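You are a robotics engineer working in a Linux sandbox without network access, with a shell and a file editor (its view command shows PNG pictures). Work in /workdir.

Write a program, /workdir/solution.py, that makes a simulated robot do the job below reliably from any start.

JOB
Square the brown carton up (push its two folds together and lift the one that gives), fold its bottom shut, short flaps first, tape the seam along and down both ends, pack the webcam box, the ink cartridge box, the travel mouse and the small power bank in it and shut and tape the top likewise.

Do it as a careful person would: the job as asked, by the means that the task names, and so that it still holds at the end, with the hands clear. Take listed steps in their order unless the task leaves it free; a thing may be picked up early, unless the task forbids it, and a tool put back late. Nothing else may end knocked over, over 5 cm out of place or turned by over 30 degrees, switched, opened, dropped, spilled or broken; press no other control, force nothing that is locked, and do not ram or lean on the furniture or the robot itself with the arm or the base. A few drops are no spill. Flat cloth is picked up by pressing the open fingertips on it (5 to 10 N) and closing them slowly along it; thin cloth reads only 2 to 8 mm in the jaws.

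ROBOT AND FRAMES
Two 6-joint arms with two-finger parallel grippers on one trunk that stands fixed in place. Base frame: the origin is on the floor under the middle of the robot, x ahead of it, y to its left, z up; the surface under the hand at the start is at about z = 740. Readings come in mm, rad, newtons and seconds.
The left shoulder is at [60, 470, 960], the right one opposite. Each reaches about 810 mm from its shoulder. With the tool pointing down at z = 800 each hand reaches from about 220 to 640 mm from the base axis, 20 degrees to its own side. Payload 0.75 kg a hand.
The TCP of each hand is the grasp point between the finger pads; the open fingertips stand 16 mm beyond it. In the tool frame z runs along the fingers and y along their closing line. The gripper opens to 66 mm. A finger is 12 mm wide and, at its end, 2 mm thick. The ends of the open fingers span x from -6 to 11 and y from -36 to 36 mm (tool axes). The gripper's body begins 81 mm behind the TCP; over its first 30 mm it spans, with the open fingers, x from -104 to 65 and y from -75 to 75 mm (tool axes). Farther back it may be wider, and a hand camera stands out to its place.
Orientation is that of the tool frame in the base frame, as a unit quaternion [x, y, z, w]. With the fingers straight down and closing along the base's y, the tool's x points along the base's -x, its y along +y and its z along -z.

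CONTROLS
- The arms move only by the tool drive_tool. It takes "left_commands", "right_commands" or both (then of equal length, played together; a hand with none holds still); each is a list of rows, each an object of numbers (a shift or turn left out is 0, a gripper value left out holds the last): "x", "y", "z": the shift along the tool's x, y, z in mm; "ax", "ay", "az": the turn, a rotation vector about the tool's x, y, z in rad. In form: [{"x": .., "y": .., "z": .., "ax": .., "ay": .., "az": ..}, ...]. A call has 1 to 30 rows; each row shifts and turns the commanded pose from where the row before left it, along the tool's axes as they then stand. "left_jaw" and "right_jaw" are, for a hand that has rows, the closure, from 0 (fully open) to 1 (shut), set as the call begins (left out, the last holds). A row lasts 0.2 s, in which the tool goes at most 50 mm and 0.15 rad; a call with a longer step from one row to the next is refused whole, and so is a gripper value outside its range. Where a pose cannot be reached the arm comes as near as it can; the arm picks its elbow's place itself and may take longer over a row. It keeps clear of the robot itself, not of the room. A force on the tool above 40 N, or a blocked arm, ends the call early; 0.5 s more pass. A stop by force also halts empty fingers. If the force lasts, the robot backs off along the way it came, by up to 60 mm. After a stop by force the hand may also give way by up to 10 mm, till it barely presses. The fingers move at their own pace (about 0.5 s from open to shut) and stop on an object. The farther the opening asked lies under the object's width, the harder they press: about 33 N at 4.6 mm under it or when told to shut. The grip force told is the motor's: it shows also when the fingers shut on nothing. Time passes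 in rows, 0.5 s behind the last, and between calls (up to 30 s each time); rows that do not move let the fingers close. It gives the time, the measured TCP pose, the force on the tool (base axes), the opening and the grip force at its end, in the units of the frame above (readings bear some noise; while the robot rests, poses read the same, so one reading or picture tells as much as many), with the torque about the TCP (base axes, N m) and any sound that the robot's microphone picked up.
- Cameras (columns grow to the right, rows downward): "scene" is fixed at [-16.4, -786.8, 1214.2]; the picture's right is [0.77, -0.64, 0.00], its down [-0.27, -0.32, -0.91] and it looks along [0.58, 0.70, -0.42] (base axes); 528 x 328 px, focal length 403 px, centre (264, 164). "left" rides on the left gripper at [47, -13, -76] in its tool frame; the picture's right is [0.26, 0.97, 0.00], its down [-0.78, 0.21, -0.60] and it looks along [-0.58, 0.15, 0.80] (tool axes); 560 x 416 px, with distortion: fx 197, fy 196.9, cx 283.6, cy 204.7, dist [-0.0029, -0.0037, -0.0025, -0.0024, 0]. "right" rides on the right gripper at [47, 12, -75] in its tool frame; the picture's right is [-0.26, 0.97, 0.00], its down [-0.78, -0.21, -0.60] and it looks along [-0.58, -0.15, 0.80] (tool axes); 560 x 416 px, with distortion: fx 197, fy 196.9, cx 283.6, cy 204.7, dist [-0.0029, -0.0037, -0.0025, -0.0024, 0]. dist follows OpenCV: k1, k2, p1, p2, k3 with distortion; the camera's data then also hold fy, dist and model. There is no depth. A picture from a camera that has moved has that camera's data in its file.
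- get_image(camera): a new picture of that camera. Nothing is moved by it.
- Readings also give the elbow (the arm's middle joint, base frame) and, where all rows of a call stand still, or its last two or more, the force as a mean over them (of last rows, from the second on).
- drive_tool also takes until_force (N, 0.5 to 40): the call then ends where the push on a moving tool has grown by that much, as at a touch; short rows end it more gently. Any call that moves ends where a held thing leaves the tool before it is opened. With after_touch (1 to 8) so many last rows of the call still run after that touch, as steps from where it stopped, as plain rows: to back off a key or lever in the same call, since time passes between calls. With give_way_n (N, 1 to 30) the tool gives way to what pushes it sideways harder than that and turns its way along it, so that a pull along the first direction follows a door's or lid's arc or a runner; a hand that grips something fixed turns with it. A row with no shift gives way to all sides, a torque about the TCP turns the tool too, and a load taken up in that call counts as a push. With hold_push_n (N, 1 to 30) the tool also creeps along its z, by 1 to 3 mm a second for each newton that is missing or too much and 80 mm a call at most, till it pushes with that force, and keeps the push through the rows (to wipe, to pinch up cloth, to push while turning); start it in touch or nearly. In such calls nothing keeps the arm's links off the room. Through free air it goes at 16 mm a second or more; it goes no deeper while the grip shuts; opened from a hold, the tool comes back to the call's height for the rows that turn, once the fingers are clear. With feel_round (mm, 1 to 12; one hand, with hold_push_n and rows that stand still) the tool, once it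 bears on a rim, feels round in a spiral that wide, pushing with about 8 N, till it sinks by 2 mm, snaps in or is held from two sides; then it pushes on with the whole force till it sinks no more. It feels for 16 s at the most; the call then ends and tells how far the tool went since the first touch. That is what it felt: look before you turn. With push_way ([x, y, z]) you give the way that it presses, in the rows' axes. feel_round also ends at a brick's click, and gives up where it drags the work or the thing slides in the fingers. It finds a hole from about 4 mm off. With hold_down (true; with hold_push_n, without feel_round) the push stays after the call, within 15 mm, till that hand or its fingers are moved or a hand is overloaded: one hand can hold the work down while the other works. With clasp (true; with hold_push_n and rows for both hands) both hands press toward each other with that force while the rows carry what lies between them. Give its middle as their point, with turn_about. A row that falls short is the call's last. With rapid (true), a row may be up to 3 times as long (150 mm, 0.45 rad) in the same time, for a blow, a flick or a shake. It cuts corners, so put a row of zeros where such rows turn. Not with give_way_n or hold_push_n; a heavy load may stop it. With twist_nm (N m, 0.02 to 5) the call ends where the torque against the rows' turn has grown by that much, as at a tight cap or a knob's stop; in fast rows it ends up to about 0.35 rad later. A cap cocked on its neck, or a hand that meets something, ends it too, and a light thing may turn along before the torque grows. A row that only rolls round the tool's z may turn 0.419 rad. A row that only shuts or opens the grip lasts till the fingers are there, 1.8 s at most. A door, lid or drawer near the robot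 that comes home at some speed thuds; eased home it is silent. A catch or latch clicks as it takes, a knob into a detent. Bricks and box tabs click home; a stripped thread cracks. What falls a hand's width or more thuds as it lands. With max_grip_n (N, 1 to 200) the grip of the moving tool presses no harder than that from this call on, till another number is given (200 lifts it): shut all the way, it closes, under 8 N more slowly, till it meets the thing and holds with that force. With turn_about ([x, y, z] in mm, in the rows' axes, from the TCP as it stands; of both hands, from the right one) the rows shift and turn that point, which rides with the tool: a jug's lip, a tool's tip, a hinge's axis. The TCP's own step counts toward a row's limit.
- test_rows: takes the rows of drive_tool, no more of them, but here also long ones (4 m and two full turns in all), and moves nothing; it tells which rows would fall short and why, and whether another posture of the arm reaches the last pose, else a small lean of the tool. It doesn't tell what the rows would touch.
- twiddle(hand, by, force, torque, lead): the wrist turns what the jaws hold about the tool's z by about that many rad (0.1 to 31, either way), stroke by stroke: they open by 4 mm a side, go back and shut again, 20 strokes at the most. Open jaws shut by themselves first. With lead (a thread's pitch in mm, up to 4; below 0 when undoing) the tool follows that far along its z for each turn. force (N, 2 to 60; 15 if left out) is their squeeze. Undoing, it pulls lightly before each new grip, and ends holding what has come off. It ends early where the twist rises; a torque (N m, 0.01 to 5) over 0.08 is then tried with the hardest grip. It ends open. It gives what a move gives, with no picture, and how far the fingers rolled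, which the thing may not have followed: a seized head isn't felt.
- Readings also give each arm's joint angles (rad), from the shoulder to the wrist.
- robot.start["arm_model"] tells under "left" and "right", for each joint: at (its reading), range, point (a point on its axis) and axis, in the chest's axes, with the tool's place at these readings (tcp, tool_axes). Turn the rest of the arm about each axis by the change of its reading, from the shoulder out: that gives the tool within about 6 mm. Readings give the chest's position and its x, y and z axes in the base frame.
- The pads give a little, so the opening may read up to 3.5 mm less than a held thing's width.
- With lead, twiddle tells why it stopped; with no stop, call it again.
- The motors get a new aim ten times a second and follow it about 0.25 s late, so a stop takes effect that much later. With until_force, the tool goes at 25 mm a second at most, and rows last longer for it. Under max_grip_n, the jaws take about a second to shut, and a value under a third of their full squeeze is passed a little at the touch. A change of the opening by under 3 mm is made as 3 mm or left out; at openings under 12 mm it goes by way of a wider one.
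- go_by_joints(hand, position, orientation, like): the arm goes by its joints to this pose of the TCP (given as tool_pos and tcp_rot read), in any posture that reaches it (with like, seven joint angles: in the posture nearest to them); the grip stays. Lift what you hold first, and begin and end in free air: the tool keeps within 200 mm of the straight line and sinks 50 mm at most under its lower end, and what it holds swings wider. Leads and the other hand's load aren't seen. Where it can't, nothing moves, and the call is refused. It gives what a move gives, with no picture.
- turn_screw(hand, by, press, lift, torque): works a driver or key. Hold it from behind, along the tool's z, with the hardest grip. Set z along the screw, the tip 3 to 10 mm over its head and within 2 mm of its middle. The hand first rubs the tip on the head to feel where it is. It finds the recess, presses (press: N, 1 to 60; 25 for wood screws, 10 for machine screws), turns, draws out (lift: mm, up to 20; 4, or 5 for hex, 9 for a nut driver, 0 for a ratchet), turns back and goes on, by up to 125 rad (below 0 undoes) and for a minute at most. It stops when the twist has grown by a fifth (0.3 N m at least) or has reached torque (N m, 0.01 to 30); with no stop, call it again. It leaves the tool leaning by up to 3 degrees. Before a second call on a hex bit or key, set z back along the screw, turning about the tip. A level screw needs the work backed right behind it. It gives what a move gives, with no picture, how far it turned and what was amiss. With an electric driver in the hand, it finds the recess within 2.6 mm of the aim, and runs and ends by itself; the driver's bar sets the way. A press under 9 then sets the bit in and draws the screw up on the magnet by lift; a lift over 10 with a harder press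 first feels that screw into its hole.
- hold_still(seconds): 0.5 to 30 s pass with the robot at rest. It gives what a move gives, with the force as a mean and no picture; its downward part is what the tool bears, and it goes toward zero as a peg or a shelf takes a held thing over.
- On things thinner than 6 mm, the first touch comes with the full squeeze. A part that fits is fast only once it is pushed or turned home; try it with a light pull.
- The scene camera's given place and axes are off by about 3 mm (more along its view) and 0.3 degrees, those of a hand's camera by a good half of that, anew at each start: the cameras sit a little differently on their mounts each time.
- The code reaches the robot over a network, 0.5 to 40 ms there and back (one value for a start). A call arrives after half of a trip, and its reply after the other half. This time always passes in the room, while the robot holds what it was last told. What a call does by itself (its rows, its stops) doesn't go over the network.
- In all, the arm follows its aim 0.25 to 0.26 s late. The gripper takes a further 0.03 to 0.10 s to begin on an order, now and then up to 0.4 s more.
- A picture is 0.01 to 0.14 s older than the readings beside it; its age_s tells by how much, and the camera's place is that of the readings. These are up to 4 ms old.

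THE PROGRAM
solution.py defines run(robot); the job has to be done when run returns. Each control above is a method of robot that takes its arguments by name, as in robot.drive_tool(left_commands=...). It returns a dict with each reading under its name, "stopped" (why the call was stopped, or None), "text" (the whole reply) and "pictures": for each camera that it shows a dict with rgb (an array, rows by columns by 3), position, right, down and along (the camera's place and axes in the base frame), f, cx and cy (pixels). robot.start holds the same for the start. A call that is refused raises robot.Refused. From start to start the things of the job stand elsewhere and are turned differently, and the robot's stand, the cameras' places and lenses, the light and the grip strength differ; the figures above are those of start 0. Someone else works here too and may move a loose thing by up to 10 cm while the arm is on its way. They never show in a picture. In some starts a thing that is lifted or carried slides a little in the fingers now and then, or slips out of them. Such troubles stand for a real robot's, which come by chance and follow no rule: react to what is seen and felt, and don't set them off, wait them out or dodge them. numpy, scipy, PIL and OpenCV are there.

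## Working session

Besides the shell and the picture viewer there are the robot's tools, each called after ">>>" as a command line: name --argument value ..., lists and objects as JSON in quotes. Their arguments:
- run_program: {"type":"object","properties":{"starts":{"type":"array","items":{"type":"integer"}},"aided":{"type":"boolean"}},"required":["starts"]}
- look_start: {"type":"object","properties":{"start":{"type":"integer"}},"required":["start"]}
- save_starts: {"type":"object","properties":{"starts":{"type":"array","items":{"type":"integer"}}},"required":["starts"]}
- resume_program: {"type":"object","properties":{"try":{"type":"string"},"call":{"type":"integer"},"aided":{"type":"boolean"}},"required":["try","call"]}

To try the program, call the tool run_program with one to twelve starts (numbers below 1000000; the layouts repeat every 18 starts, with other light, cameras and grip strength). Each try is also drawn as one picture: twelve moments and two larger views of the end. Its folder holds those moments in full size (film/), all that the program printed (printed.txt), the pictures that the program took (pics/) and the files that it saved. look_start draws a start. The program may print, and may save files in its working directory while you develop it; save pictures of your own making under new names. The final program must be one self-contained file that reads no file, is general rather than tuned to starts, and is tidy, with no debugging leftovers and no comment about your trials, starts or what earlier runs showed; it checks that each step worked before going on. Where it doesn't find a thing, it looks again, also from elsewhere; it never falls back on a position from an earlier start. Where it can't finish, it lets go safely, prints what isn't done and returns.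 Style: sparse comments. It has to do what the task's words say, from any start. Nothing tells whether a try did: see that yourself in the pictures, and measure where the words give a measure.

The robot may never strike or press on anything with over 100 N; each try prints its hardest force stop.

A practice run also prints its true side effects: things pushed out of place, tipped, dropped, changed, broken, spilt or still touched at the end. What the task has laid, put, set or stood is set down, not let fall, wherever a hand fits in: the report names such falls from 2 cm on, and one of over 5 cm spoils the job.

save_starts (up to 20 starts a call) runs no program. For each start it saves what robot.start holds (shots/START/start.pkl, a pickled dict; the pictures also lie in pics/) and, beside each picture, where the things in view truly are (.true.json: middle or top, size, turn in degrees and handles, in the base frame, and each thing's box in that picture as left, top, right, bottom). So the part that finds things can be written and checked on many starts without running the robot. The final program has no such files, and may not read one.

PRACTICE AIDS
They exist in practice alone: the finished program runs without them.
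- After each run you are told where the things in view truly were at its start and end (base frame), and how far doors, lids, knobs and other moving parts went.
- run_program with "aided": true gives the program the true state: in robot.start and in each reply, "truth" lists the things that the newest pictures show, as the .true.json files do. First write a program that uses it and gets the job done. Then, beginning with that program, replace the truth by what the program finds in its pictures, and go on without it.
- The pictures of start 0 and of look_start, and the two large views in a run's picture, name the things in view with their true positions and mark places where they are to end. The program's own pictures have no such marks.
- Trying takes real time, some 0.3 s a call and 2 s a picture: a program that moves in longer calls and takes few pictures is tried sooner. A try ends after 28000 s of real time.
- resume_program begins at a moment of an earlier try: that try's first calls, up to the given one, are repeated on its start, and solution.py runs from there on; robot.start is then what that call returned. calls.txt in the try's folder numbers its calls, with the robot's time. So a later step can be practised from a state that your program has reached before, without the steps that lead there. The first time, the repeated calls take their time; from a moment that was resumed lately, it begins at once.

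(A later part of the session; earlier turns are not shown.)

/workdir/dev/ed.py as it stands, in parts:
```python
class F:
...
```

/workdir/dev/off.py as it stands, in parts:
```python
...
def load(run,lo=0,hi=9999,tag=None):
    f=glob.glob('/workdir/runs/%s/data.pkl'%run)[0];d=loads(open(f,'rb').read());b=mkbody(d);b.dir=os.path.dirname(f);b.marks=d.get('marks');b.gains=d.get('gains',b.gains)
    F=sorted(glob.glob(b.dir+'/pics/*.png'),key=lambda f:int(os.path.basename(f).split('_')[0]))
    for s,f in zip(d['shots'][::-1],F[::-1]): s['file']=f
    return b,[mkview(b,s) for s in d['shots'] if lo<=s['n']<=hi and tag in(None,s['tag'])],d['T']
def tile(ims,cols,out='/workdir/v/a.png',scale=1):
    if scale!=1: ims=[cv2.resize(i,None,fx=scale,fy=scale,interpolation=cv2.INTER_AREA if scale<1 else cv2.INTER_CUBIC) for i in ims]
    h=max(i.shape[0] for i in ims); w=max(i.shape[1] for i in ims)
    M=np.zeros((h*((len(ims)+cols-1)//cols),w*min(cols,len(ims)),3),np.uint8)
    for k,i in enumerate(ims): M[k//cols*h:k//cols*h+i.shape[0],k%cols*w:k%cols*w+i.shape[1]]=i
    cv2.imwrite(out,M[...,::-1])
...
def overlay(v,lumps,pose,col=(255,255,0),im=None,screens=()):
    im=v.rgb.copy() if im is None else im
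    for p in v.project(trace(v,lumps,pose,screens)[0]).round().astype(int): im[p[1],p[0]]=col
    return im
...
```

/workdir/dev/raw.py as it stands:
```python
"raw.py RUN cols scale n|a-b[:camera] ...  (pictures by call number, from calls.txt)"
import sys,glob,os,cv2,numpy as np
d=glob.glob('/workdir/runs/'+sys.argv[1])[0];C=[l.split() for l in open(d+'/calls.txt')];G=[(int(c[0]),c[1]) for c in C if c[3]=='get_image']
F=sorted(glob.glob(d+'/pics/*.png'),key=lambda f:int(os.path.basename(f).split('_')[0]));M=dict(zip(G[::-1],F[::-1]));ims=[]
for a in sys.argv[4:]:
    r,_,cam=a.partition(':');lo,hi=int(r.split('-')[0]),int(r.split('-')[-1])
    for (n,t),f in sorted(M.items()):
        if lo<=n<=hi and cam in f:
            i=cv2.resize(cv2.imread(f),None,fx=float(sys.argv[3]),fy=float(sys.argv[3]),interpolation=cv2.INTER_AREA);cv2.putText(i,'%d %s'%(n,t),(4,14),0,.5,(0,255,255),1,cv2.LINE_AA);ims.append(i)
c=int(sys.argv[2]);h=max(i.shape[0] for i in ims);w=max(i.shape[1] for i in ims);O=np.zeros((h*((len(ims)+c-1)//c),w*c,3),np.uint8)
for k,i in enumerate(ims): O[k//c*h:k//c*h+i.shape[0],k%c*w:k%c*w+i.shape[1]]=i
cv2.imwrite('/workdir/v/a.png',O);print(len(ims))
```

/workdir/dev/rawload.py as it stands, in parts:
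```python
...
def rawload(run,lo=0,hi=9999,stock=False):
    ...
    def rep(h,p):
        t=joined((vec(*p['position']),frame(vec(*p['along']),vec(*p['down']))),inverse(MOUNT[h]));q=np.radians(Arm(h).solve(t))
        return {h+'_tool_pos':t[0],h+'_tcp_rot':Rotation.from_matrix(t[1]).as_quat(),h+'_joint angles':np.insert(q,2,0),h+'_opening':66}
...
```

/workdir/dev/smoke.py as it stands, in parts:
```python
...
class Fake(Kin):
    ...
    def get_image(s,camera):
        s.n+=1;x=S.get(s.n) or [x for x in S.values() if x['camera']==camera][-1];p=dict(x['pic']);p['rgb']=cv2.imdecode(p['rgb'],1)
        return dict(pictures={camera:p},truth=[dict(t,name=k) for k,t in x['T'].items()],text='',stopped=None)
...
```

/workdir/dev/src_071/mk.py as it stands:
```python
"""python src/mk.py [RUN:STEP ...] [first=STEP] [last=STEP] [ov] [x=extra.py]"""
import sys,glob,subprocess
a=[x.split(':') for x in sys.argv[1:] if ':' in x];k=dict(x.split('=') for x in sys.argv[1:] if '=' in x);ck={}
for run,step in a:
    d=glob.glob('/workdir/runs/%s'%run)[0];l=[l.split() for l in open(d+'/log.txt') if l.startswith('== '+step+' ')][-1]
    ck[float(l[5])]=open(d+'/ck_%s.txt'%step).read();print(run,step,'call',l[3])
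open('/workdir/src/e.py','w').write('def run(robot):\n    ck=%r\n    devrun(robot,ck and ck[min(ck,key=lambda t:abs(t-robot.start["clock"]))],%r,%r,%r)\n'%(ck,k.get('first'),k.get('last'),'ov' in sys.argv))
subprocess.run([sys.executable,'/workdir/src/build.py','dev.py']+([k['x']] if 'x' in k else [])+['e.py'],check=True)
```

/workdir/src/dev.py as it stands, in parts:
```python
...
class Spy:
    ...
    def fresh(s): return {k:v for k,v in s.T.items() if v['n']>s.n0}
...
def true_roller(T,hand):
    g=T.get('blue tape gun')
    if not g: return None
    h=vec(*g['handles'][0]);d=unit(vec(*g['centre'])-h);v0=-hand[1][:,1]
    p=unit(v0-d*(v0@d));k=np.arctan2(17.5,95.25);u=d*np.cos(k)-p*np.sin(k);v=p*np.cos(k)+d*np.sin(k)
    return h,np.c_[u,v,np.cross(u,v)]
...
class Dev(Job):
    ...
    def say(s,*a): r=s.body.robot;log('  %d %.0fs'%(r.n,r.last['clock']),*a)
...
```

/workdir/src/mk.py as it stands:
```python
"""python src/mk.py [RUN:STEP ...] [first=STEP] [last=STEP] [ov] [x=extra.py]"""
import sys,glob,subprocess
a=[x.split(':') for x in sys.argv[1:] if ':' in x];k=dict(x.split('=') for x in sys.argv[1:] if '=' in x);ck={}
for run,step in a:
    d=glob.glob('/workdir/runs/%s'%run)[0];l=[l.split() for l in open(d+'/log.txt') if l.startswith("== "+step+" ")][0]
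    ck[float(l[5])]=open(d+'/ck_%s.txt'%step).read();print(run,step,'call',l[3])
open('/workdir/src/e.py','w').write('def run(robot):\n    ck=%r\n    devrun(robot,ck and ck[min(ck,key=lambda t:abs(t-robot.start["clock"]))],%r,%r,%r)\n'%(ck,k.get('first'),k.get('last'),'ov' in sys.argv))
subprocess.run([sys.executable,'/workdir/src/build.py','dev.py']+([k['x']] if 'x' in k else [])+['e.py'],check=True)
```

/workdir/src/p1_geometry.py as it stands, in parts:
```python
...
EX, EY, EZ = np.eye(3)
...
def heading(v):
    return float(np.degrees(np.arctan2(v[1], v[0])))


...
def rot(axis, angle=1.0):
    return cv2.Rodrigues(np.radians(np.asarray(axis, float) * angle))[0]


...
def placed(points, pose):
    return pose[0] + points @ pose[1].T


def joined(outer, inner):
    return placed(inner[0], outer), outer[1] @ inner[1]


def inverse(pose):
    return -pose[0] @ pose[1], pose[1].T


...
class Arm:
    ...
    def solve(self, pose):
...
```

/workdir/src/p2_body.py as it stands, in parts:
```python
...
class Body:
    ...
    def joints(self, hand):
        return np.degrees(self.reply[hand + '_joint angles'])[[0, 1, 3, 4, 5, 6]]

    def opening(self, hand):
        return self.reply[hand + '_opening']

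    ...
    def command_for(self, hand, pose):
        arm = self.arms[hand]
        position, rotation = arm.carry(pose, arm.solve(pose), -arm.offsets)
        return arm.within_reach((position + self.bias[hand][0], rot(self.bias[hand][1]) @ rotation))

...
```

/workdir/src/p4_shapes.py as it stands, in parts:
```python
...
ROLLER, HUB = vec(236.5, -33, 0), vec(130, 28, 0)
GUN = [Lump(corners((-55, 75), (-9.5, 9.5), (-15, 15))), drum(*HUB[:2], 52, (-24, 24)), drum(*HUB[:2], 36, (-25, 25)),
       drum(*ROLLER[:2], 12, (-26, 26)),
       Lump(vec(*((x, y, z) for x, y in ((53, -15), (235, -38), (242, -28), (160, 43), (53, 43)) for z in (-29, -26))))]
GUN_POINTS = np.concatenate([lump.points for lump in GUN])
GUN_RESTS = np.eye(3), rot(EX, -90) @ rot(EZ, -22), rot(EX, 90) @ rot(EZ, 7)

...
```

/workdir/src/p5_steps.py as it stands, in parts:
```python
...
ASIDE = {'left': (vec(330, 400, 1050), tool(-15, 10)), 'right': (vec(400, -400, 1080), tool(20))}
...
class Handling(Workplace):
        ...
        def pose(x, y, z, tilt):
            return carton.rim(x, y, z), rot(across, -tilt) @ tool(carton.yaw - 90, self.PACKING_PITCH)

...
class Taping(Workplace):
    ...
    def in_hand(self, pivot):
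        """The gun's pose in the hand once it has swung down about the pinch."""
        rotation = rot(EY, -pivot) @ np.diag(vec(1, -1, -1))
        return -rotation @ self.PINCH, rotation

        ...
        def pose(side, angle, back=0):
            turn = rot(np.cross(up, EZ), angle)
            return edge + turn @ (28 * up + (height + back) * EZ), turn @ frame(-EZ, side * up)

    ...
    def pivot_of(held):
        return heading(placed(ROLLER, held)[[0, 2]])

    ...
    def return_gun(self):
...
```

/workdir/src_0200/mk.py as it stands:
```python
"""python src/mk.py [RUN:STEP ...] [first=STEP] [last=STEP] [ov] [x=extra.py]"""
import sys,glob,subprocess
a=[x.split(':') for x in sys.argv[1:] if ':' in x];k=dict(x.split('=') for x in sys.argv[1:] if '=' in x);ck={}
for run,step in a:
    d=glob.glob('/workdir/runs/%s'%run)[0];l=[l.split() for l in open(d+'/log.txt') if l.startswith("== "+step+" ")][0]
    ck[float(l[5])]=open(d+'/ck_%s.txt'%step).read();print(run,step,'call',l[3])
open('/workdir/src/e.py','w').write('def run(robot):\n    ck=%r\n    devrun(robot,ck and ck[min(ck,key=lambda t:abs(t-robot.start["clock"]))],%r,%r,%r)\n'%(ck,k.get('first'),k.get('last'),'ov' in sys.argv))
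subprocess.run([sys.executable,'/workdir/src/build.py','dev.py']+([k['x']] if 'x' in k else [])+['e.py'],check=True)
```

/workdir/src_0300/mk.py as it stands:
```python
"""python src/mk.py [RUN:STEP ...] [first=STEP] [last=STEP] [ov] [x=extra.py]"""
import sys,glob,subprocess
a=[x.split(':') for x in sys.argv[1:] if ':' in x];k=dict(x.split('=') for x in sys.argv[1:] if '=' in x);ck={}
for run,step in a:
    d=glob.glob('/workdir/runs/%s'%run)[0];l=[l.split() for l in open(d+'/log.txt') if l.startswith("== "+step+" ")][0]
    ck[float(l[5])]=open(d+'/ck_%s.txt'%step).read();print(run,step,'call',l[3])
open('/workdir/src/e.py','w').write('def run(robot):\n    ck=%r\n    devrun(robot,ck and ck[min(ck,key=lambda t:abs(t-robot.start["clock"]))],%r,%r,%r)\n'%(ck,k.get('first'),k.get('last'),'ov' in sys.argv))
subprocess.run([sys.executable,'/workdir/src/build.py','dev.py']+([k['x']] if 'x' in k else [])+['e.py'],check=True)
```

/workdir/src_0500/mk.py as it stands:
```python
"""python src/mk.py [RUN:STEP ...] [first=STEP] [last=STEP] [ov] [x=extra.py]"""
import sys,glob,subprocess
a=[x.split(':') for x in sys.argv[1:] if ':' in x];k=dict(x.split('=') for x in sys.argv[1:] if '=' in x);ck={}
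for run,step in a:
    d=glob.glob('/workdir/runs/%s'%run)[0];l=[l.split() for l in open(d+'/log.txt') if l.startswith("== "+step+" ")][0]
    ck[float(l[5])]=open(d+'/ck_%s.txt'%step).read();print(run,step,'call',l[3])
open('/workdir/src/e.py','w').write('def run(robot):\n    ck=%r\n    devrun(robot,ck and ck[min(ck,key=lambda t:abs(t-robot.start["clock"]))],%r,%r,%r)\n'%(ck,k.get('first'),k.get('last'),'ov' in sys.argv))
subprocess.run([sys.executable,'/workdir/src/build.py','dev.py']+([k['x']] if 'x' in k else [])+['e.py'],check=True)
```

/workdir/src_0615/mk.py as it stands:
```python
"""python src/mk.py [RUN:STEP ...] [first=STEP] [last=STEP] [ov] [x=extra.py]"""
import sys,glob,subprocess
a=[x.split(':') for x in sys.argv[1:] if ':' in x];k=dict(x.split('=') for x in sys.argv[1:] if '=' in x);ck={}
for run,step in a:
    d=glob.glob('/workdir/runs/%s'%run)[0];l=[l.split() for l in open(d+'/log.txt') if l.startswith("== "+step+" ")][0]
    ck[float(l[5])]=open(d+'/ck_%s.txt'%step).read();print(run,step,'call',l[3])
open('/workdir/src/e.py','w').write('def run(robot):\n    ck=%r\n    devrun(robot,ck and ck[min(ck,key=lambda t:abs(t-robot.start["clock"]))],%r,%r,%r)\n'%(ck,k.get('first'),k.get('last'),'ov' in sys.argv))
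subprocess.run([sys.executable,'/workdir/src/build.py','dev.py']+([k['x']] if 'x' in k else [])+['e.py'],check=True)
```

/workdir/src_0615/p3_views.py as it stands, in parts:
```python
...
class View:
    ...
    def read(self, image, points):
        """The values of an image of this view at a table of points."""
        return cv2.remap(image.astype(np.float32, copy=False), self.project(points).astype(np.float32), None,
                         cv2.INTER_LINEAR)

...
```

```bash
cd /workdir; export OMP_NUM_THREADS=1 OPENBLAS_NUM_THREADS=1; cat > src/x1.py <<'E'

def tidy_gun(s):
    body=s.body;body.bias['right']=body.SAG,np.zeros(3);body.aim['right']=s.right.pose(s.right.solve(body.command_for('right',ASIDE['right'])))
    s.held=s.in_hand(45);body.load['right']=placed(GUN_POINTS,s.held)
    def note(w):
        body.robot.get_image(camera='scene');h=body.pose('right');g=true_roller(body.robot.fresh(),h);t=g and joined(inverse(h),g)
        s.say(w,h[0].round(),body.joints('right').round(),'op %.1f'%body.opening('right'),body.reply['right_force'],t and (inverse(t)[0].round(),round(s.pivot_of(t)),placed(ROLLER,g).round()))
    note('start')
    play=body.play
    def slow(tracks,rest=0,**o):
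        T=tracks['right']
        for i in range(0,len(T),3):
            play({'right':T[i:i+3]},0,**o);note('row %d/%d'%(i+3,len(T)))
    travel=s.travel;n=[0]
    def tr(**w):
        n[0]+=1
        if n[0]==1: return
        body.play=slow
        try: travel(**w)
        finally: body.play=play
    s.travel=tr
    try: s.return_gun()
    except Setback as e: s.say(e)
    note('end')
    raise Halt
Dev.tidy_gun=tidy_gun
E
python src/mk.py 085_start67:tidy x=x1.py
```

```text
085_start67 tidy call 740
```

>>> resume_program --try "085_start67" --call 722 --aided true

```text
start 67: the program ran to its end; ended at 923 s after 25 calls; force stops 0; side effects: none; picture: runs/094_start67/film.png
truly, at the start (base frame, mm): brown carton middle [501.0, -37.0, 742.0], turned -84.0 degrees; webcam box middle [617.0, 174.0, 765.0], turned -30.0 degrees; brown carton inside top [457.0, -42.0, 818.0], turned -84.0 degrees; ink cartridge box middle [528.0, 272.0, 764.0], turned 177.0 degrees; travel mouse middle [496.0, 129.0, 756.0], turned 72.0 degrees; small power bank middle [341.0, 312.0, 751.0], turned 120.0 degrees; brown carton left bottom flap middle [413.0, -12.0, 748.0], turned to 0.0 degrees (shut 90.0, open 0.0); brown carton front bottom flap middle [413.0, -47.0, 742.0], turned to 0.0 degrees (shut 90.0, open 0.0); brown carton back bottom flap middle [429.0, -196.0, 751.0], turned to 0.0 degrees (shut 90.0, open 0.0); brown carton right bottom flap middle [437.0, -231.0, 744.0], turned to -0.0 degrees (shut 90.0, open 0.0); brown carton left wall middle [497.0, -2.0, 748.0], turned to 2.0 degrees (shut 90.0, open 0.0); brown carton back wall middle [518.0, -186.0, 751.0], turned to 178.0 degrees (shut 90.0, open 0.0); brown carton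 left top flap middle [581.0, 7.0, 748.0], turned to 0.0 degrees (shut 90.0, open 0.0); brown carton right wall middle [522.0, -221.0, 744.0], turned to 2.0 degrees (shut 90.0, open 0.0); brown carton front top flap middle [589.0, -27.0, 742.0], turned to 0.0 degrees (shut 90.0, open 0.0); folded red t-shirt middle [470.0, 670.0, 771.0], turned -89.0 degrees
truly, at the end (base frame, mm): brown carton middle [391.0, 15.0, 792.0], turned -28.0 degrees; webcam box middle [392.0, -97.0, 772.0], turned -119.0 degrees; ink cartridge box middle [334.0, -61.0, 767.0], turned 62.0 degrees; travel mouse middle [403.0, -103.0, 814.0], turned 149.0 degrees; small power bank middle [340.0, -68.0, 803.0], turned -119.0 degrees; blue tape gun middle [478.0, -431.0, 769.0], turned 13.0 degrees; brown carton front top flap middle [373.0, -18.0, 843.0], turned to 90.3 degrees (shut 90.0, open 0.0); brown carton left top flap middle [292.0, -17.0, 839.0], turned to 90.0 degrees (shut 90.0, open 0.0); brown carton back top flap middle [340.0, -88.0, 843.0], turned to 90.2 degrees (shut 90.0, open 0.0); black power lead middle [422.0, -690.0, 743.0]; black power plug middle [517.0, -659.0, 746.0], turned -90.0 degrees; brown carton right wall middle [455.0, -106.0, 792.0], turned to 88.3 degrees (shut 90.0, open 0.0); brown carton front bottom flap middle [373.0, -18.0, 742.0], turned to 90.0 degrees (shut 90.0, open 0.0); brown carton left wall middle [258.0, 0.0, 792.0], turned to 88.3 degrees (shut 90.0, open 0.0); brown carton left bottom flap middle [292.0, -17.0, 745.0], turned to 89.7 degrees (shut 90.0, open 0.0); brown carton back wall middle [322.0, -122.0, 792.0], turned to 91.7 degrees (shut 90.0, open 0.0)
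truly, parts that move: brown carton left bottom flap turns from 90 (shut) to 0 (open) degrees: 0 at the start, 0 to 149.6 on the way, 89.7 at the end; brown carton front bottom flap turns from 90 (shut) to 0 (open) degrees: 0 at the start, -2 to 90.4 on the way, 90 at the end; brown carton back bottom flap turns from 90 (shut) to 0 (open) degrees: 0 at the start, -11 to 90.4 on the way, 90 at the end; brown carton right bottom flap turns from 90 (shut) to 0 (open) degrees: -0 at the start, -0 to 151.9 on the way, 89.7 at the end; brown carton left wall turns from 90 (shut) to 0 (open) degrees: 2 at the start, 2 to 135 on the way, 88.3 at the end; brown carton back wall turns from 90 (shut) to 0 (open) degrees: 178 at the start, 45 to 178 on the way, 91.7 at the end; brown carton left top flap turns from 90 (shut) to 0 (open) degrees: 0 at the start, 0 to 150.6 on the way, 90 at the end; brown carton right wall turns from 90 (shut) to 0 (open) degrees: 2 at the start, 2 to 135 on the way, 88.3 at the end
```

```bash
cd /workdir; cat runs/094_start67/log.txt; tail -28 runs/094_start67/calls.txt | awk '{printf "%s:%s ", $1,$2}'
```

```text
== tidy call 740 clock 903.9 real 0
  741 904s start [ 399. -399. 1083.] [ 11.  -2.  88.   2.  93. -11.] op 21.8 [-0.7, 0.5, -2.1] (array([14.,  2.,  7.]), 57, array([ 272., -404.,  896.]))
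  743 905s row 3/26 [ 404. -406. 1077.] [10. -2. 89.  2. 91.  8.] op 21.8 [2.9, 0.3, 0.1] (array([14.,  4.,  6.]), 58, array([ 287., -364.,  888.]))
  745 906s row 6/26 [ 409. -413. 1068.] [ 9. -2. 91.  3. 88. 29.] op 21.8 [5.7, 2.0, -0.3] (array([12.,  4.,  6.]), 57, array([ 315., -326.,  880.]))
  747 907s row 9/26 [ 413. -420. 1059.] [ 7. -2. 93.  3. 86. 49.] op 21.8 [9.4, 2.1, 0.0] (array([11.,  4.,  4.]), 57, array([ 356., -300.,  873.]))
  749 908s row 12/26 [ 418. -427. 1051.] [ 6. -2. 95.  3. 83. 69.] op 21.8 [10.0, 1.1, -0.8] (array([11.,  4.,  4.]), 57, array([ 410., -290.,  868.]))
  751 910s row 15/26 [ 421. -435. 1045.] [ 4. -3. 96.  3. 81. 89.] op 21.8 [11.8, 0.4, -1.4] (array([10.,  2.,  2.]), 58, array([ 466., -304.,  862.]))
  753 911s row 18/26 [ 424. -444. 1038.] [  3.  -3.  98.   4.  78. 109.] op 21.8 [10.6, 0.4, -1.4] (array([ 9.,  2., -1.]), 68, array([ 504., -360.,  840.]))
  755 912s row 21/26 [ 426. -452. 1032.] [  1.  -3. 100.   5.  76. 129.] op 21.8 [11.3, 0.6, -1.3] (array([10., -1., -1.]), 68, array([ 532., -392.,  838.]))
  757 913s row 24/26 [ 428. -460. 1026.] [ -0.  -4. 101.   5.  73. 149.] op 21.8 [9.7, -0.8, -3.4] (array([ 9., -2., -1.]), 68, array([ 549., -431.,  833.]))
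  759 914s row 27/26 [ 430. -463. 1022.] [ -1.  -4. 102.   5.  71. 162.] op 21.8 [12.0, -0.5, -2.1] (array([ 9., -3., -0.]), 67, array([ 555., -457.,  830.]))
  765 923s end [ 394. -469.  857.] [ -2.   3. 129.   6.  37. 159.] op 66.0 [-0.2, 0.2, -5.6] (array([ 3.,  1., 88.]), 31, array([ 629., -446.,  768.]))
end call 765 clock 923.2 real 18
720:899.2 721:900.8 722:903.9 723:903.9 724:905.1 725:905.1 726:906.3 727:906.3 728:907.4 729:907.4 730:908.5 731:908.5 732:909.7 733:909.7 734:910.8 735:910.8 736:912.0 737:912.0 738:913.2 739:913.2 740:914.1 741:914.1 742:915.6 743:916.6 744:919.5 745:921.8 746:923.2 747:923.2 
```

```bash
cd /workdir; export OMP_NUM_THREADS=1 OPENBLAS_NUM_THREADS=1; python src/mk.py 085_start82:tidy x=x1.py
```

```text
085_start82 tidy call 987
```

>>> resume_program --try "085_start82" --call 969 --aided true

```text
start 82: the program ran to its end; ended at 1293 s after 26 calls; force stops 0; side effects: none; picture: runs/095_start82/film.png
truly, at the start (base frame, mm): brown carton middle [395.0, -124.0, 742.0], turned -119.0 degrees; webcam box middle [564.0, 194.0, 765.0], turned -143.0 degrees; brown carton inside top [356.0, -102.0, 818.0], turned -119.0 degrees; ink cartridge box middle [433.0, 246.0, 764.0], turned -122.0 degrees; travel mouse middle [336.0, 130.0, 756.0], turned -59.0 degrees; small power bank middle [535.0, 56.0, 751.0], turned -89.0 degrees; brown carton back wall middle [322.0, -255.0, 751.0], turned to 178.0 degrees (shut 90.0, open 0.0); brown carton left wall middle [412.0, -93.0, 748.0], turned to 2.0 degrees (shut 90.0, open 0.0); brown carton front top flap middle [472.0, -167.0, 742.0], turned to 0.0 degrees (shut 90.0, open 0.0); brown carton left top flap middle [486.0, -134.0, 748.0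], turned to 0.0 degrees (shut 90.0, open 0.0); brown carton back top flap middle [399.0, -298.0, 751.0], turned to 0.0 degrees (shut 90.0, open 0.0); brown carton front bottom flap middle [317.0, -81.0, 742.0], turned to 0.0 degrees (shut 90.0, open 0.0); brown carton left bottom flap middle [337.0, -52.0, 748.0], turned to 0.0 degrees (shut 90.0, open 0.0); brown carton back bottom flap middle [244.0, -212.0, 751.0], turned to 0.0 degrees (shut 90.0, open 0.0); brown carton right bottom flap middle [230.0, -244.0, 744.0], turned to -0.0 degrees (shut 90.0, open 0.0); leaflet middle [765.0, -109.0, 873.0], turned -93.0 degrees
truly, at the end (base frame, mm): brown carton middle [401.0, 9.0, 792.0], turned -29.0 degrees; webcam box middle [403.0, -108.0, 772.0], turned 58.0 degrees; brown carton inside top [364.0, -58.0, 748.0], turned -29.0 degrees; ink cartridge box middle [346.0, -69.0, 767.0], turned 58.0 degrees; travel mouse middle [408.0, -109.0, 814.0], turned 148.0 degrees; small power bank middle [347.0, -75.0, 803.0], turned 61.0 degrees; blue tape gun middle [520.0, -517.0, 769.0], turned 20.0 degrees; brown carton front top flap middle [383.0, -24.0, 843.0], turned to 90.3 degrees (shut 90.0, open 0.0); black power plug middle [467.0, -709.0, 746.0], turned -90.0 degrees; brown carton left top flap middle [302.0, -23.0, 839.0], turned to 90.0 degrees (shut 90.0, open 0.0); brown carton back top flap middle [349.0, -94.0, 843.0], turned to 90.3 degrees (shut 90.0, open 0.0); black power lead middle [372.0, -740.0, 743.0]; black power plug middle [467.0, -771.0, 746.0], turned -90.0 degrees; brown carton front bottom flap middle [383.0, -24.0, 742.0], turned to 90.0 degrees (shut 90.0, open 0.0); brown carton left wall middle [268.0, -6.0, 792.0], turned to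 88.3 degrees (shut 90.0, open 0.0); brown carton left bottom flap middle [302.0, -23.0, 745.0], turned to 89.7 degrees (shut 90.0, open 0.0)
truly, parts that move: brown carton back wall turns from 90 (shut) to 0 (open) degrees: 178 at the start, 45 to 178 on the way, 91.7 at the end; brown carton left wall turns from 90 (shut) to 0 (open) degrees: 2 at the start, 2 to 135 on the way, 88.3 at the end; brown carton front top flap turns from 90 (shut) to 0 (open) degrees: 0 at the start, -1.5 to 90.4 on the way, 90.3 at the end; brown carton left top flap turns from 90 (shut) to 0 (open) degrees: 0 at the start, 0 to 150.7 on the way, 90 at the end; brown carton back top flap turns from 90 (shut) to 0 (open) degrees: 0 at the start, -12.6 to 90.3 on the way, 90.3 at the end; brown carton front bottom flap turns from 90 (shut) to 0 (open) degrees: 0 at the start, -1.6 to 90.4 on the way, 90 at the end; brown carton left bottom flap turns from 90 (shut) to 0 (open) degrees: 0 at the start, 0 to 149.8 on the way, 89.7 at the end; brown carton back bottom flap turns from 90 (shut) to 0 (open) degrees: 0 at the start, -11.1 to 90.4 on the way, 90 at the end
```

```bash
cd /workdir; cat runs/095_start82/log.txt
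```

```text
== tidy call 987 clock 1273.0 real 0
  988 1273s start [ 407. -404. 1080.] [  9.  -1.  87.   2.  95. -11.] op 22.1 [10.0, 2.3, 0.0] (array([ 33.,  -3., -10.]), 49, array([ 268., -410.,  929.]))
  990 1274s row 3/26 [ 416. -415. 1079.] [ 7. -1. 87.  2. 93.  7.] op 22.1 [-0.2, 0.3, -2.7] (array([33., -4., -9.]), 49, array([ 287., -371.,  926.]))
  992 1276s row 6/26 [ 427. -427. 1072.] [ 5.  1. 87.  3. 91. 25.] op 22.1 [-9.8, -1.5, -9.1] (array([34., -5., -8.]), 50, array([ 322., -338.,  919.]))
  994 1277s row 9/26 [ 440. -441. 1066.] [ 2.  2. 86.  4. 89. 44.] op 22.1 [-10.1, -0.5, -8.3] (array([35., -5., -7.]), 49, array([ 377., -317.,  917.]))
  996 1278s row 12/26 [ 451. -456. 1061.] [-1.  3. 86.  4. 87. 62.] op 22.1 [-7.8, 0.5, -7.0] (array([36., -5., -6.]), 50, array([ 438., -314.,  917.]))
  998 1279s row 15/26 [ 462. -473. 1052.] [-3.  5. 86.  5. 85. 80.] op 22.1 [-8.8, 1.3, -7.1] (array([37., -3., -5.]), 50, array([ 501., -332.,  912.]))
  1000 1280s row 18/26 [ 472. -490. 1044.] [-6.  6. 86.  6. 83. 98.] op 22.1 [-10.0, 1.3, -8.0] (array([38., -2., -5.]), 51, array([ 559., -369.,  909.]))
  1002 1281s row 21/26 [ 480. -507. 1038.] [ -9.   7.  86.   7.  81. 116.] op 22.1 [-10.4, 2.9, -7.3] (array([38., -1., -4.]), 50, array([ 607., -419.,  910.]))
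  1004 1282s row 24/26 [ 488. -524. 1030.] [-11.   8.  85.   7.  79. 135.] op 22.1 [-11.3, 2.3, -7.6] (array([38.,  1., -5.]), 49, array([ 641., -482.,  906.]))
  1006 1283s row 27/26 [ 494. -539. 1025.] [-13.   9.  85.   8.  77. 147.] op 21.6 [-10.7, 2.4, -8.6] (array([34.,  3., -2.]), 55, array([ 642., -524.,  884.]))
  1013 1293s end [ 463. -542.  866.] [-14.  14. 112.  10.  45. 141.] op 66.0 [-0.3, 0.5, -4.2] (array([32., 13., 97.]), 38, array([ 672., -515.,  769.]))
end call 1013 clock 1292.6 real 22
```

```bash
cd /workdir; python dev/raw.py 091_start117 3 1 668-683
```

```text
12
```

View /workdir/v/a.png

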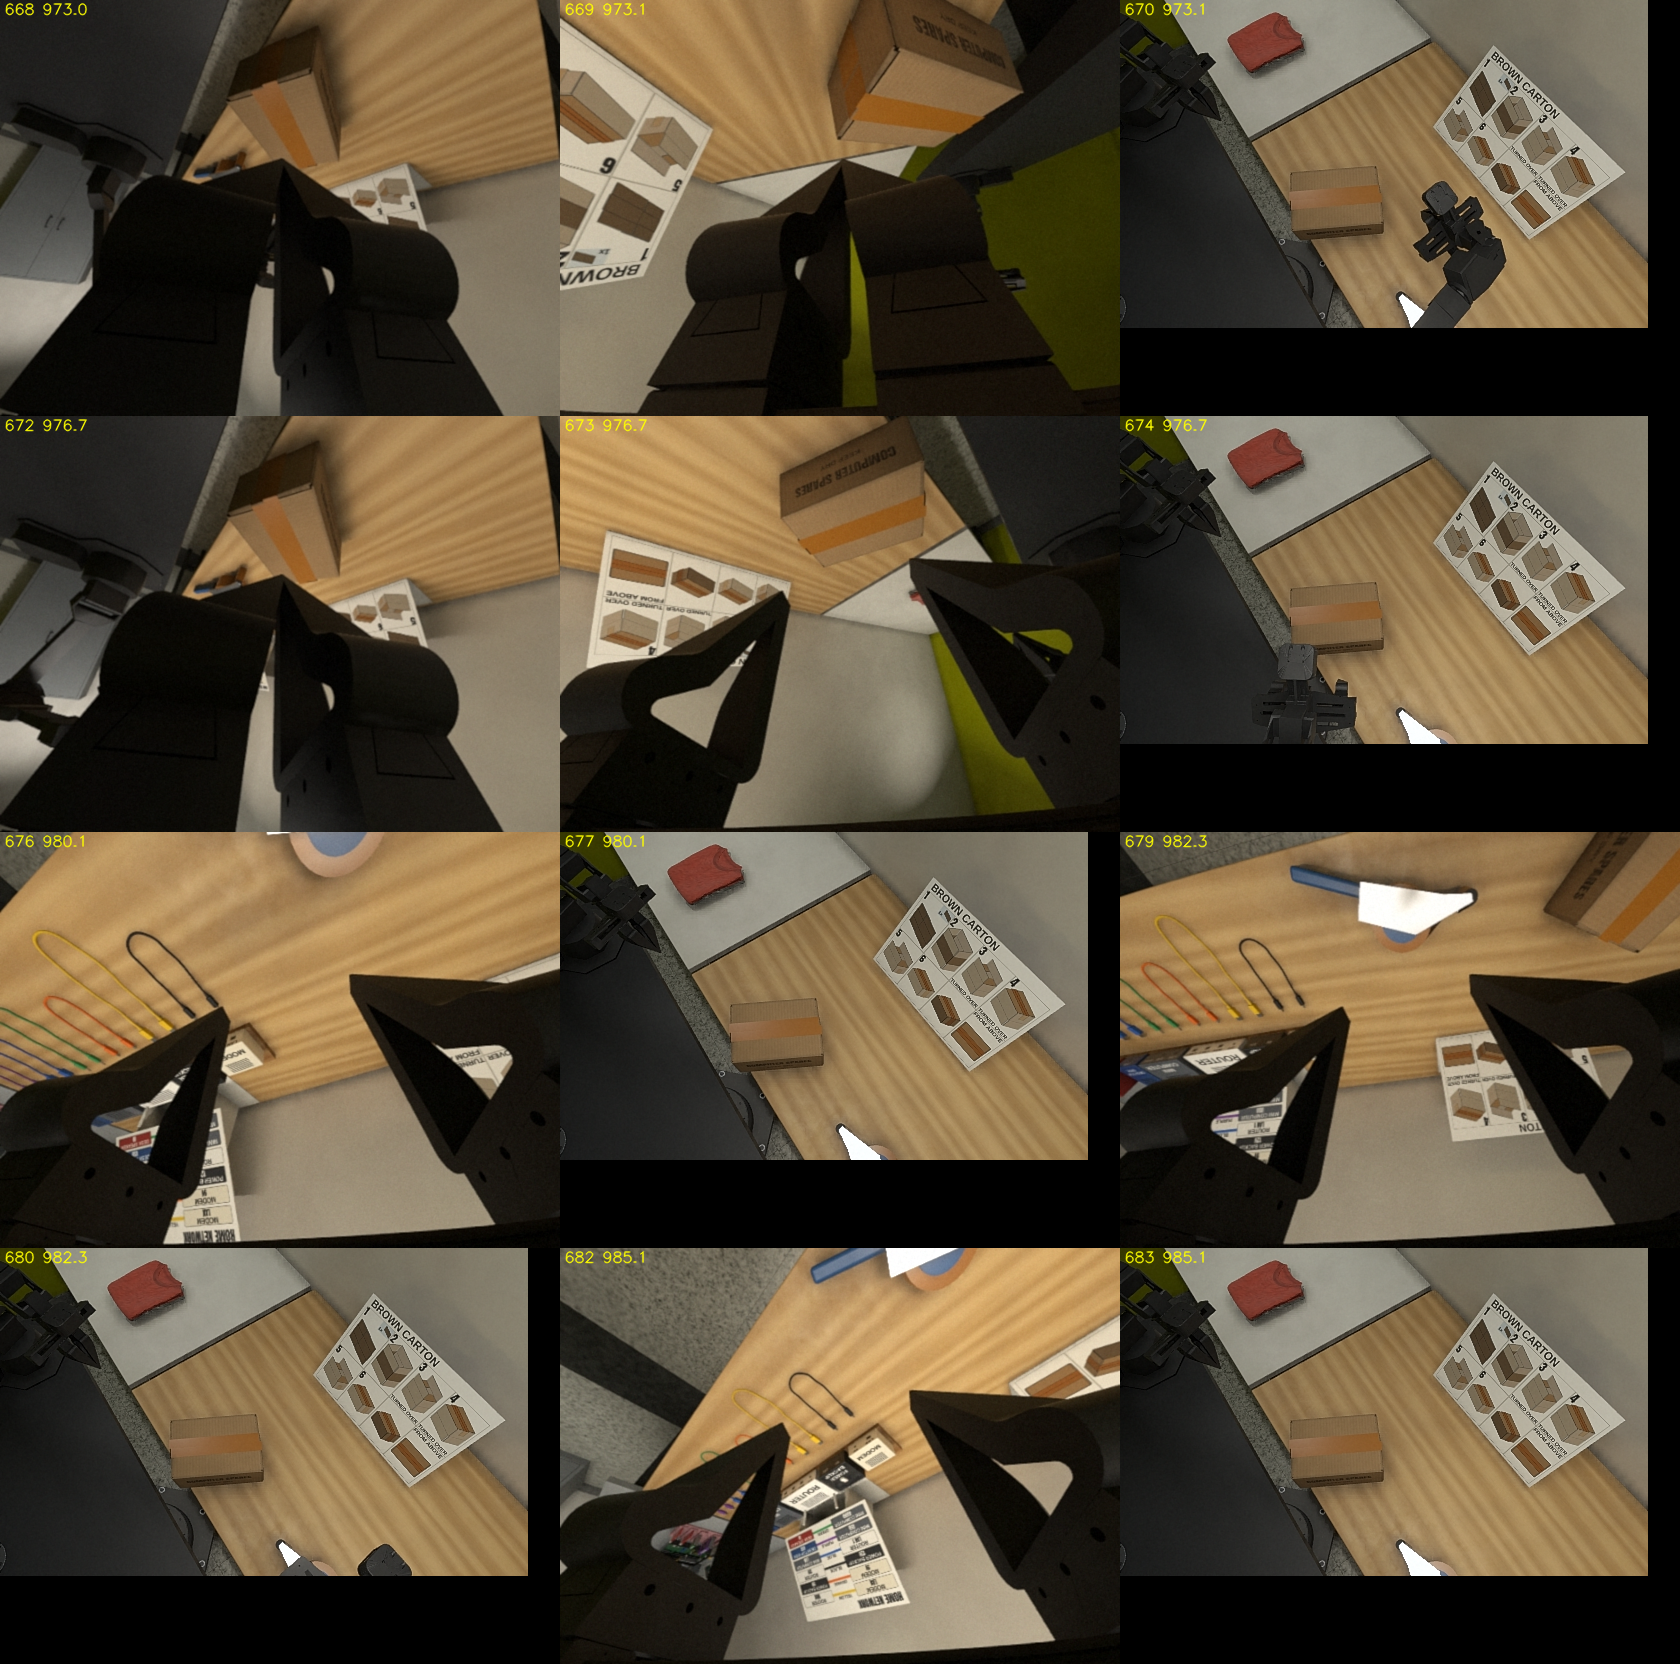

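```bash
cd /workdir; export OMP_NUM_THREADS=1 OPENBLAS_NUM_THREADS=1; cat dev/rawload.py dev/m13.py; awk '$1>686 && $4=="get_image"{printf "%s ",$1}' runs/091_start110/calls.txt | cut -c1-400
```

```text
exec(open('/workdir/dev/off.py').read())
import json
MOUNT={'left':(vec(47,-13,-76),frame(vec(-.58,.15,.8),vec(-.78,.21,-.6))),'right':(vec(47,12,-75),frame(vec(-.58,-.15,.8),vec(-.78,-.21,-.6)))}
def rawload(run,lo=0,hi=9999,stock=False):
    "job (calibrated) and views of an unaided run"
    d=glob.glob('/workdir/runs/'+run)[0];C=[l.split() for l in open(d+'/calls.txt')];G=[int(c[0]) for c in C if c[3]=='get_image']
    F=sorted(glob.glob(d+'/pics/*.png'),key=lambda f:int(os.path.basename(f).split('_')[0]));S=[];last={};n0=0
    D={int(c[0]) for c in C if c[3]!='get_image'}
    for n,f in list(zip(G[::-1],F[::-1]))[::-1]:
        p=json.load(open(f[:-3]+'json'));cam=f[:-4].split('_')[-1];S.append(dict(n=n,n0=max([k for k in D if k<n]+[0]),camera=cam,pic=p,file=f,T={},tag=''))
    def rep(h,p):
        t=joined((vec(*p['position']),frame(vec(*p['along']),vec(*p['down']))),inverse(MOUNT[h]));q=np.radians(Arm(h).solve(t))
        return {h+'_tool_pos':t[0],h+'_tcp_rot':Rotation.from_matrix(t[1]).as_quat(),h+'_joint angles':np.insert(q,2,0),h+'_opening':66}
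    for h in HANDS: last.update(rep(h,json.load(open(d+'/pics/000_%s.json'%h))))
    for s in S:
        for o in S:
            if o['n0']==s['n0'] and o['camera'] in HANDS: last.update(rep(o['camera'],o['pic']))
        s['reply']=dict(last)
    j=Job(FakeRobot(S[0]['reply']));b=j.body;V=[mkview(b,s) for s in S[:20]];cf=d+'/cal.pkl'
    if os.path.exists(cf):
        (b.arms['left'].offsets,b.arms['left'].mount,b.arms['right'].offsets,b.arms['right'].mount,b.scene_mount)=pickle.load(open(cf,'rb'))
        for v in V: v.place(b)
    else:
        calibrate(b,V);pickle.dump((b.arms['left'].offsets,b.arms['left'].mount,b.arms['right'].offsets,b.arms['right'].mount,b.scene_mount),open(cf,'wb'))
    j.take_stock(V) if stock else balance(b,V)
    return j,[mkview(b,s) for s in S if lo<=s['n']<=hi]
exec(open('/workdir/dev/off.py').read())
import re
for f in sorted(glob.glob('/workdir/runs/%s/log.txt'%sys.argv[1])):
    run=f.split('/')[-2];N=[int(n) for n in re.findall(r'(\d+) \d+s (?:gun at|SETBACK the tape gun is not found)',open(f).read())];o=[]
    for k,n in enumerate(N[:int(sys.argv[2])]):
        b,V,T=load(run,n-2,n);t=V[-1].T.get('blue tape gun')
        for fn in (find_gun,find_fallen_gun)[:1+(k==int(sys.argv[3]))]:
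            t0=time.process_time();g,q=fn(V,Plan())
            o.append('%d q%.2f'%(n,q)+(' e%.0f w%.0f'%(norm(placed(vec(96,17.5,0),g)-t['centre']),g[1][2,2]) if g and t else ' -')+(' cpu%.0f'%(time.process_time()-t0) if fn!=find_gun else ''))
    print(run[-2:],', '.join(o))
687 689 690 691 700 701 702 711 712 713 719 720 721 723 724 728 729 743 744 745 747 748 749 751 752 753 762 763 764 773 774 775 781 782 783 785 786 790 791 803 804 805 807 808 809 811 812 813 822 823 824 833 834 835 841 842 843 845 846 850 851 865 866 867 869 870 871 873 874 875 884 885 886 892 893 894 896 897 901 902 914 915 916 918 919 920 922 923 924 928 929 930 932 933 937 938 951 952 953 955 
```

```bash
cd /workdir; export OMP_NUM_THREADS=1 OPENBLAS_NUM_THREADS=1; python - <<'E'
exec(open('dev/ed.py').read())
with F('src/p4_shapes.py') as f:
    f.rep("GUN_RESTS = np.eye(3), rot(EX, -90)","GUN_RESTS = np.eye(3), rot(EX, 180), rot(EX, -90)")
E
cat > dev/m16.py <<'E'
exec(open('/workdir/dev/rawload.py').read())
ims=[]
for run,spans in (('091_start117',((676,677),(676,683))),('091_start110',((723,724),(723,729),(785,786),(845,846),(896,897)))):
    j,V=rawload(run,670,900,True);print(run,'home',j.gun[0],heading(j.gun[1][:,0]))
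    for lo,hi in spans:
        v=[x for x in V if lo<=x.n<=hi]
        for fn in (find_gun,find_fallen_gun):
            t=time.process_time();g,q=fn(v,j.plan);print(lo,hi,fn.__name__,'q %.2f'%q,g and (g[0].round(),round(heading(g[1][:,0])),g[1][2].round(1)),'cpu %.1f'%(time.process_time()-t))
        w=v[min(2,len(v)-2)];ims.append(overlay(w,GUN,g) if g else w.rgb)
tile(ims,4,scale=.8)
E
python dev/m16.py
```

```text
091_start117 home [ 374.8 -565.1  769. ] 10.265050991041475
676 677 find_gun q 0.00 None cpu 0.0
676 677 find_fallen_gun q 0.00 None cpu 0.0
676 683 find_gun q 0.11 (array([ 266., -426.,  769.]), -26, array([0., 0., 1.])) cpu 1.5
676 683 find_fallen_gun q 0.57 (array([ 304., -571.,  766.]), 68, array([ 0.,  0., -1.])) cpu 11.9
091_start110 home [ 403.3 -603.   769. ] 17.54640012367097
723 724 find_gun q 0.42 (array([ 387., -455.,  769.]), -48, array([0., 0., 1.])) cpu 0.4
723 724 find_fallen_gun q 0.58 (array([ 536., -660.,  769.]), 96, array([0., 0., 1.])) cpu 8.7
723 729 find_gun q 0.46 (array([ 493., -664.,  769.]), 77, array([0., 0., 1.])) cpu 1.3
723 729 find_fallen_gun q 0.60 (array([ 534., -659.,  769.]), 95, array([0., 0., 1.])) cpu 18.7
785 786 find_gun q 0.48 (array([ 493., -665.,  769.]), 77, array([0., 0., 1.])) cpu 0.4
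785 786 find_fallen_gun q 0.62 (array([ 535., -659.,  769.]), 95, array([0., 0., 1.])) cpu 4.3
845 846 find_gun q 0.45 (array([ 377., -469.,  769.]), -42, array([0., 0., 1.])) cpu 0.4
845 846 find_fallen_gun q 0.52 (array([ 536., -661.,  769.]), 97, array([0., 0., 1.])) cpu 8.1
896 897 find_gun q 0.47 (array([ 482., -667.,  769.]), 73, array([0., 0., 1.])) cpu 0.4
896 897 find_fallen_gun q 0.60 (array([ 535., -661.,  769.]), 96, array([0., 0., 1.])) cpu 4.7
```

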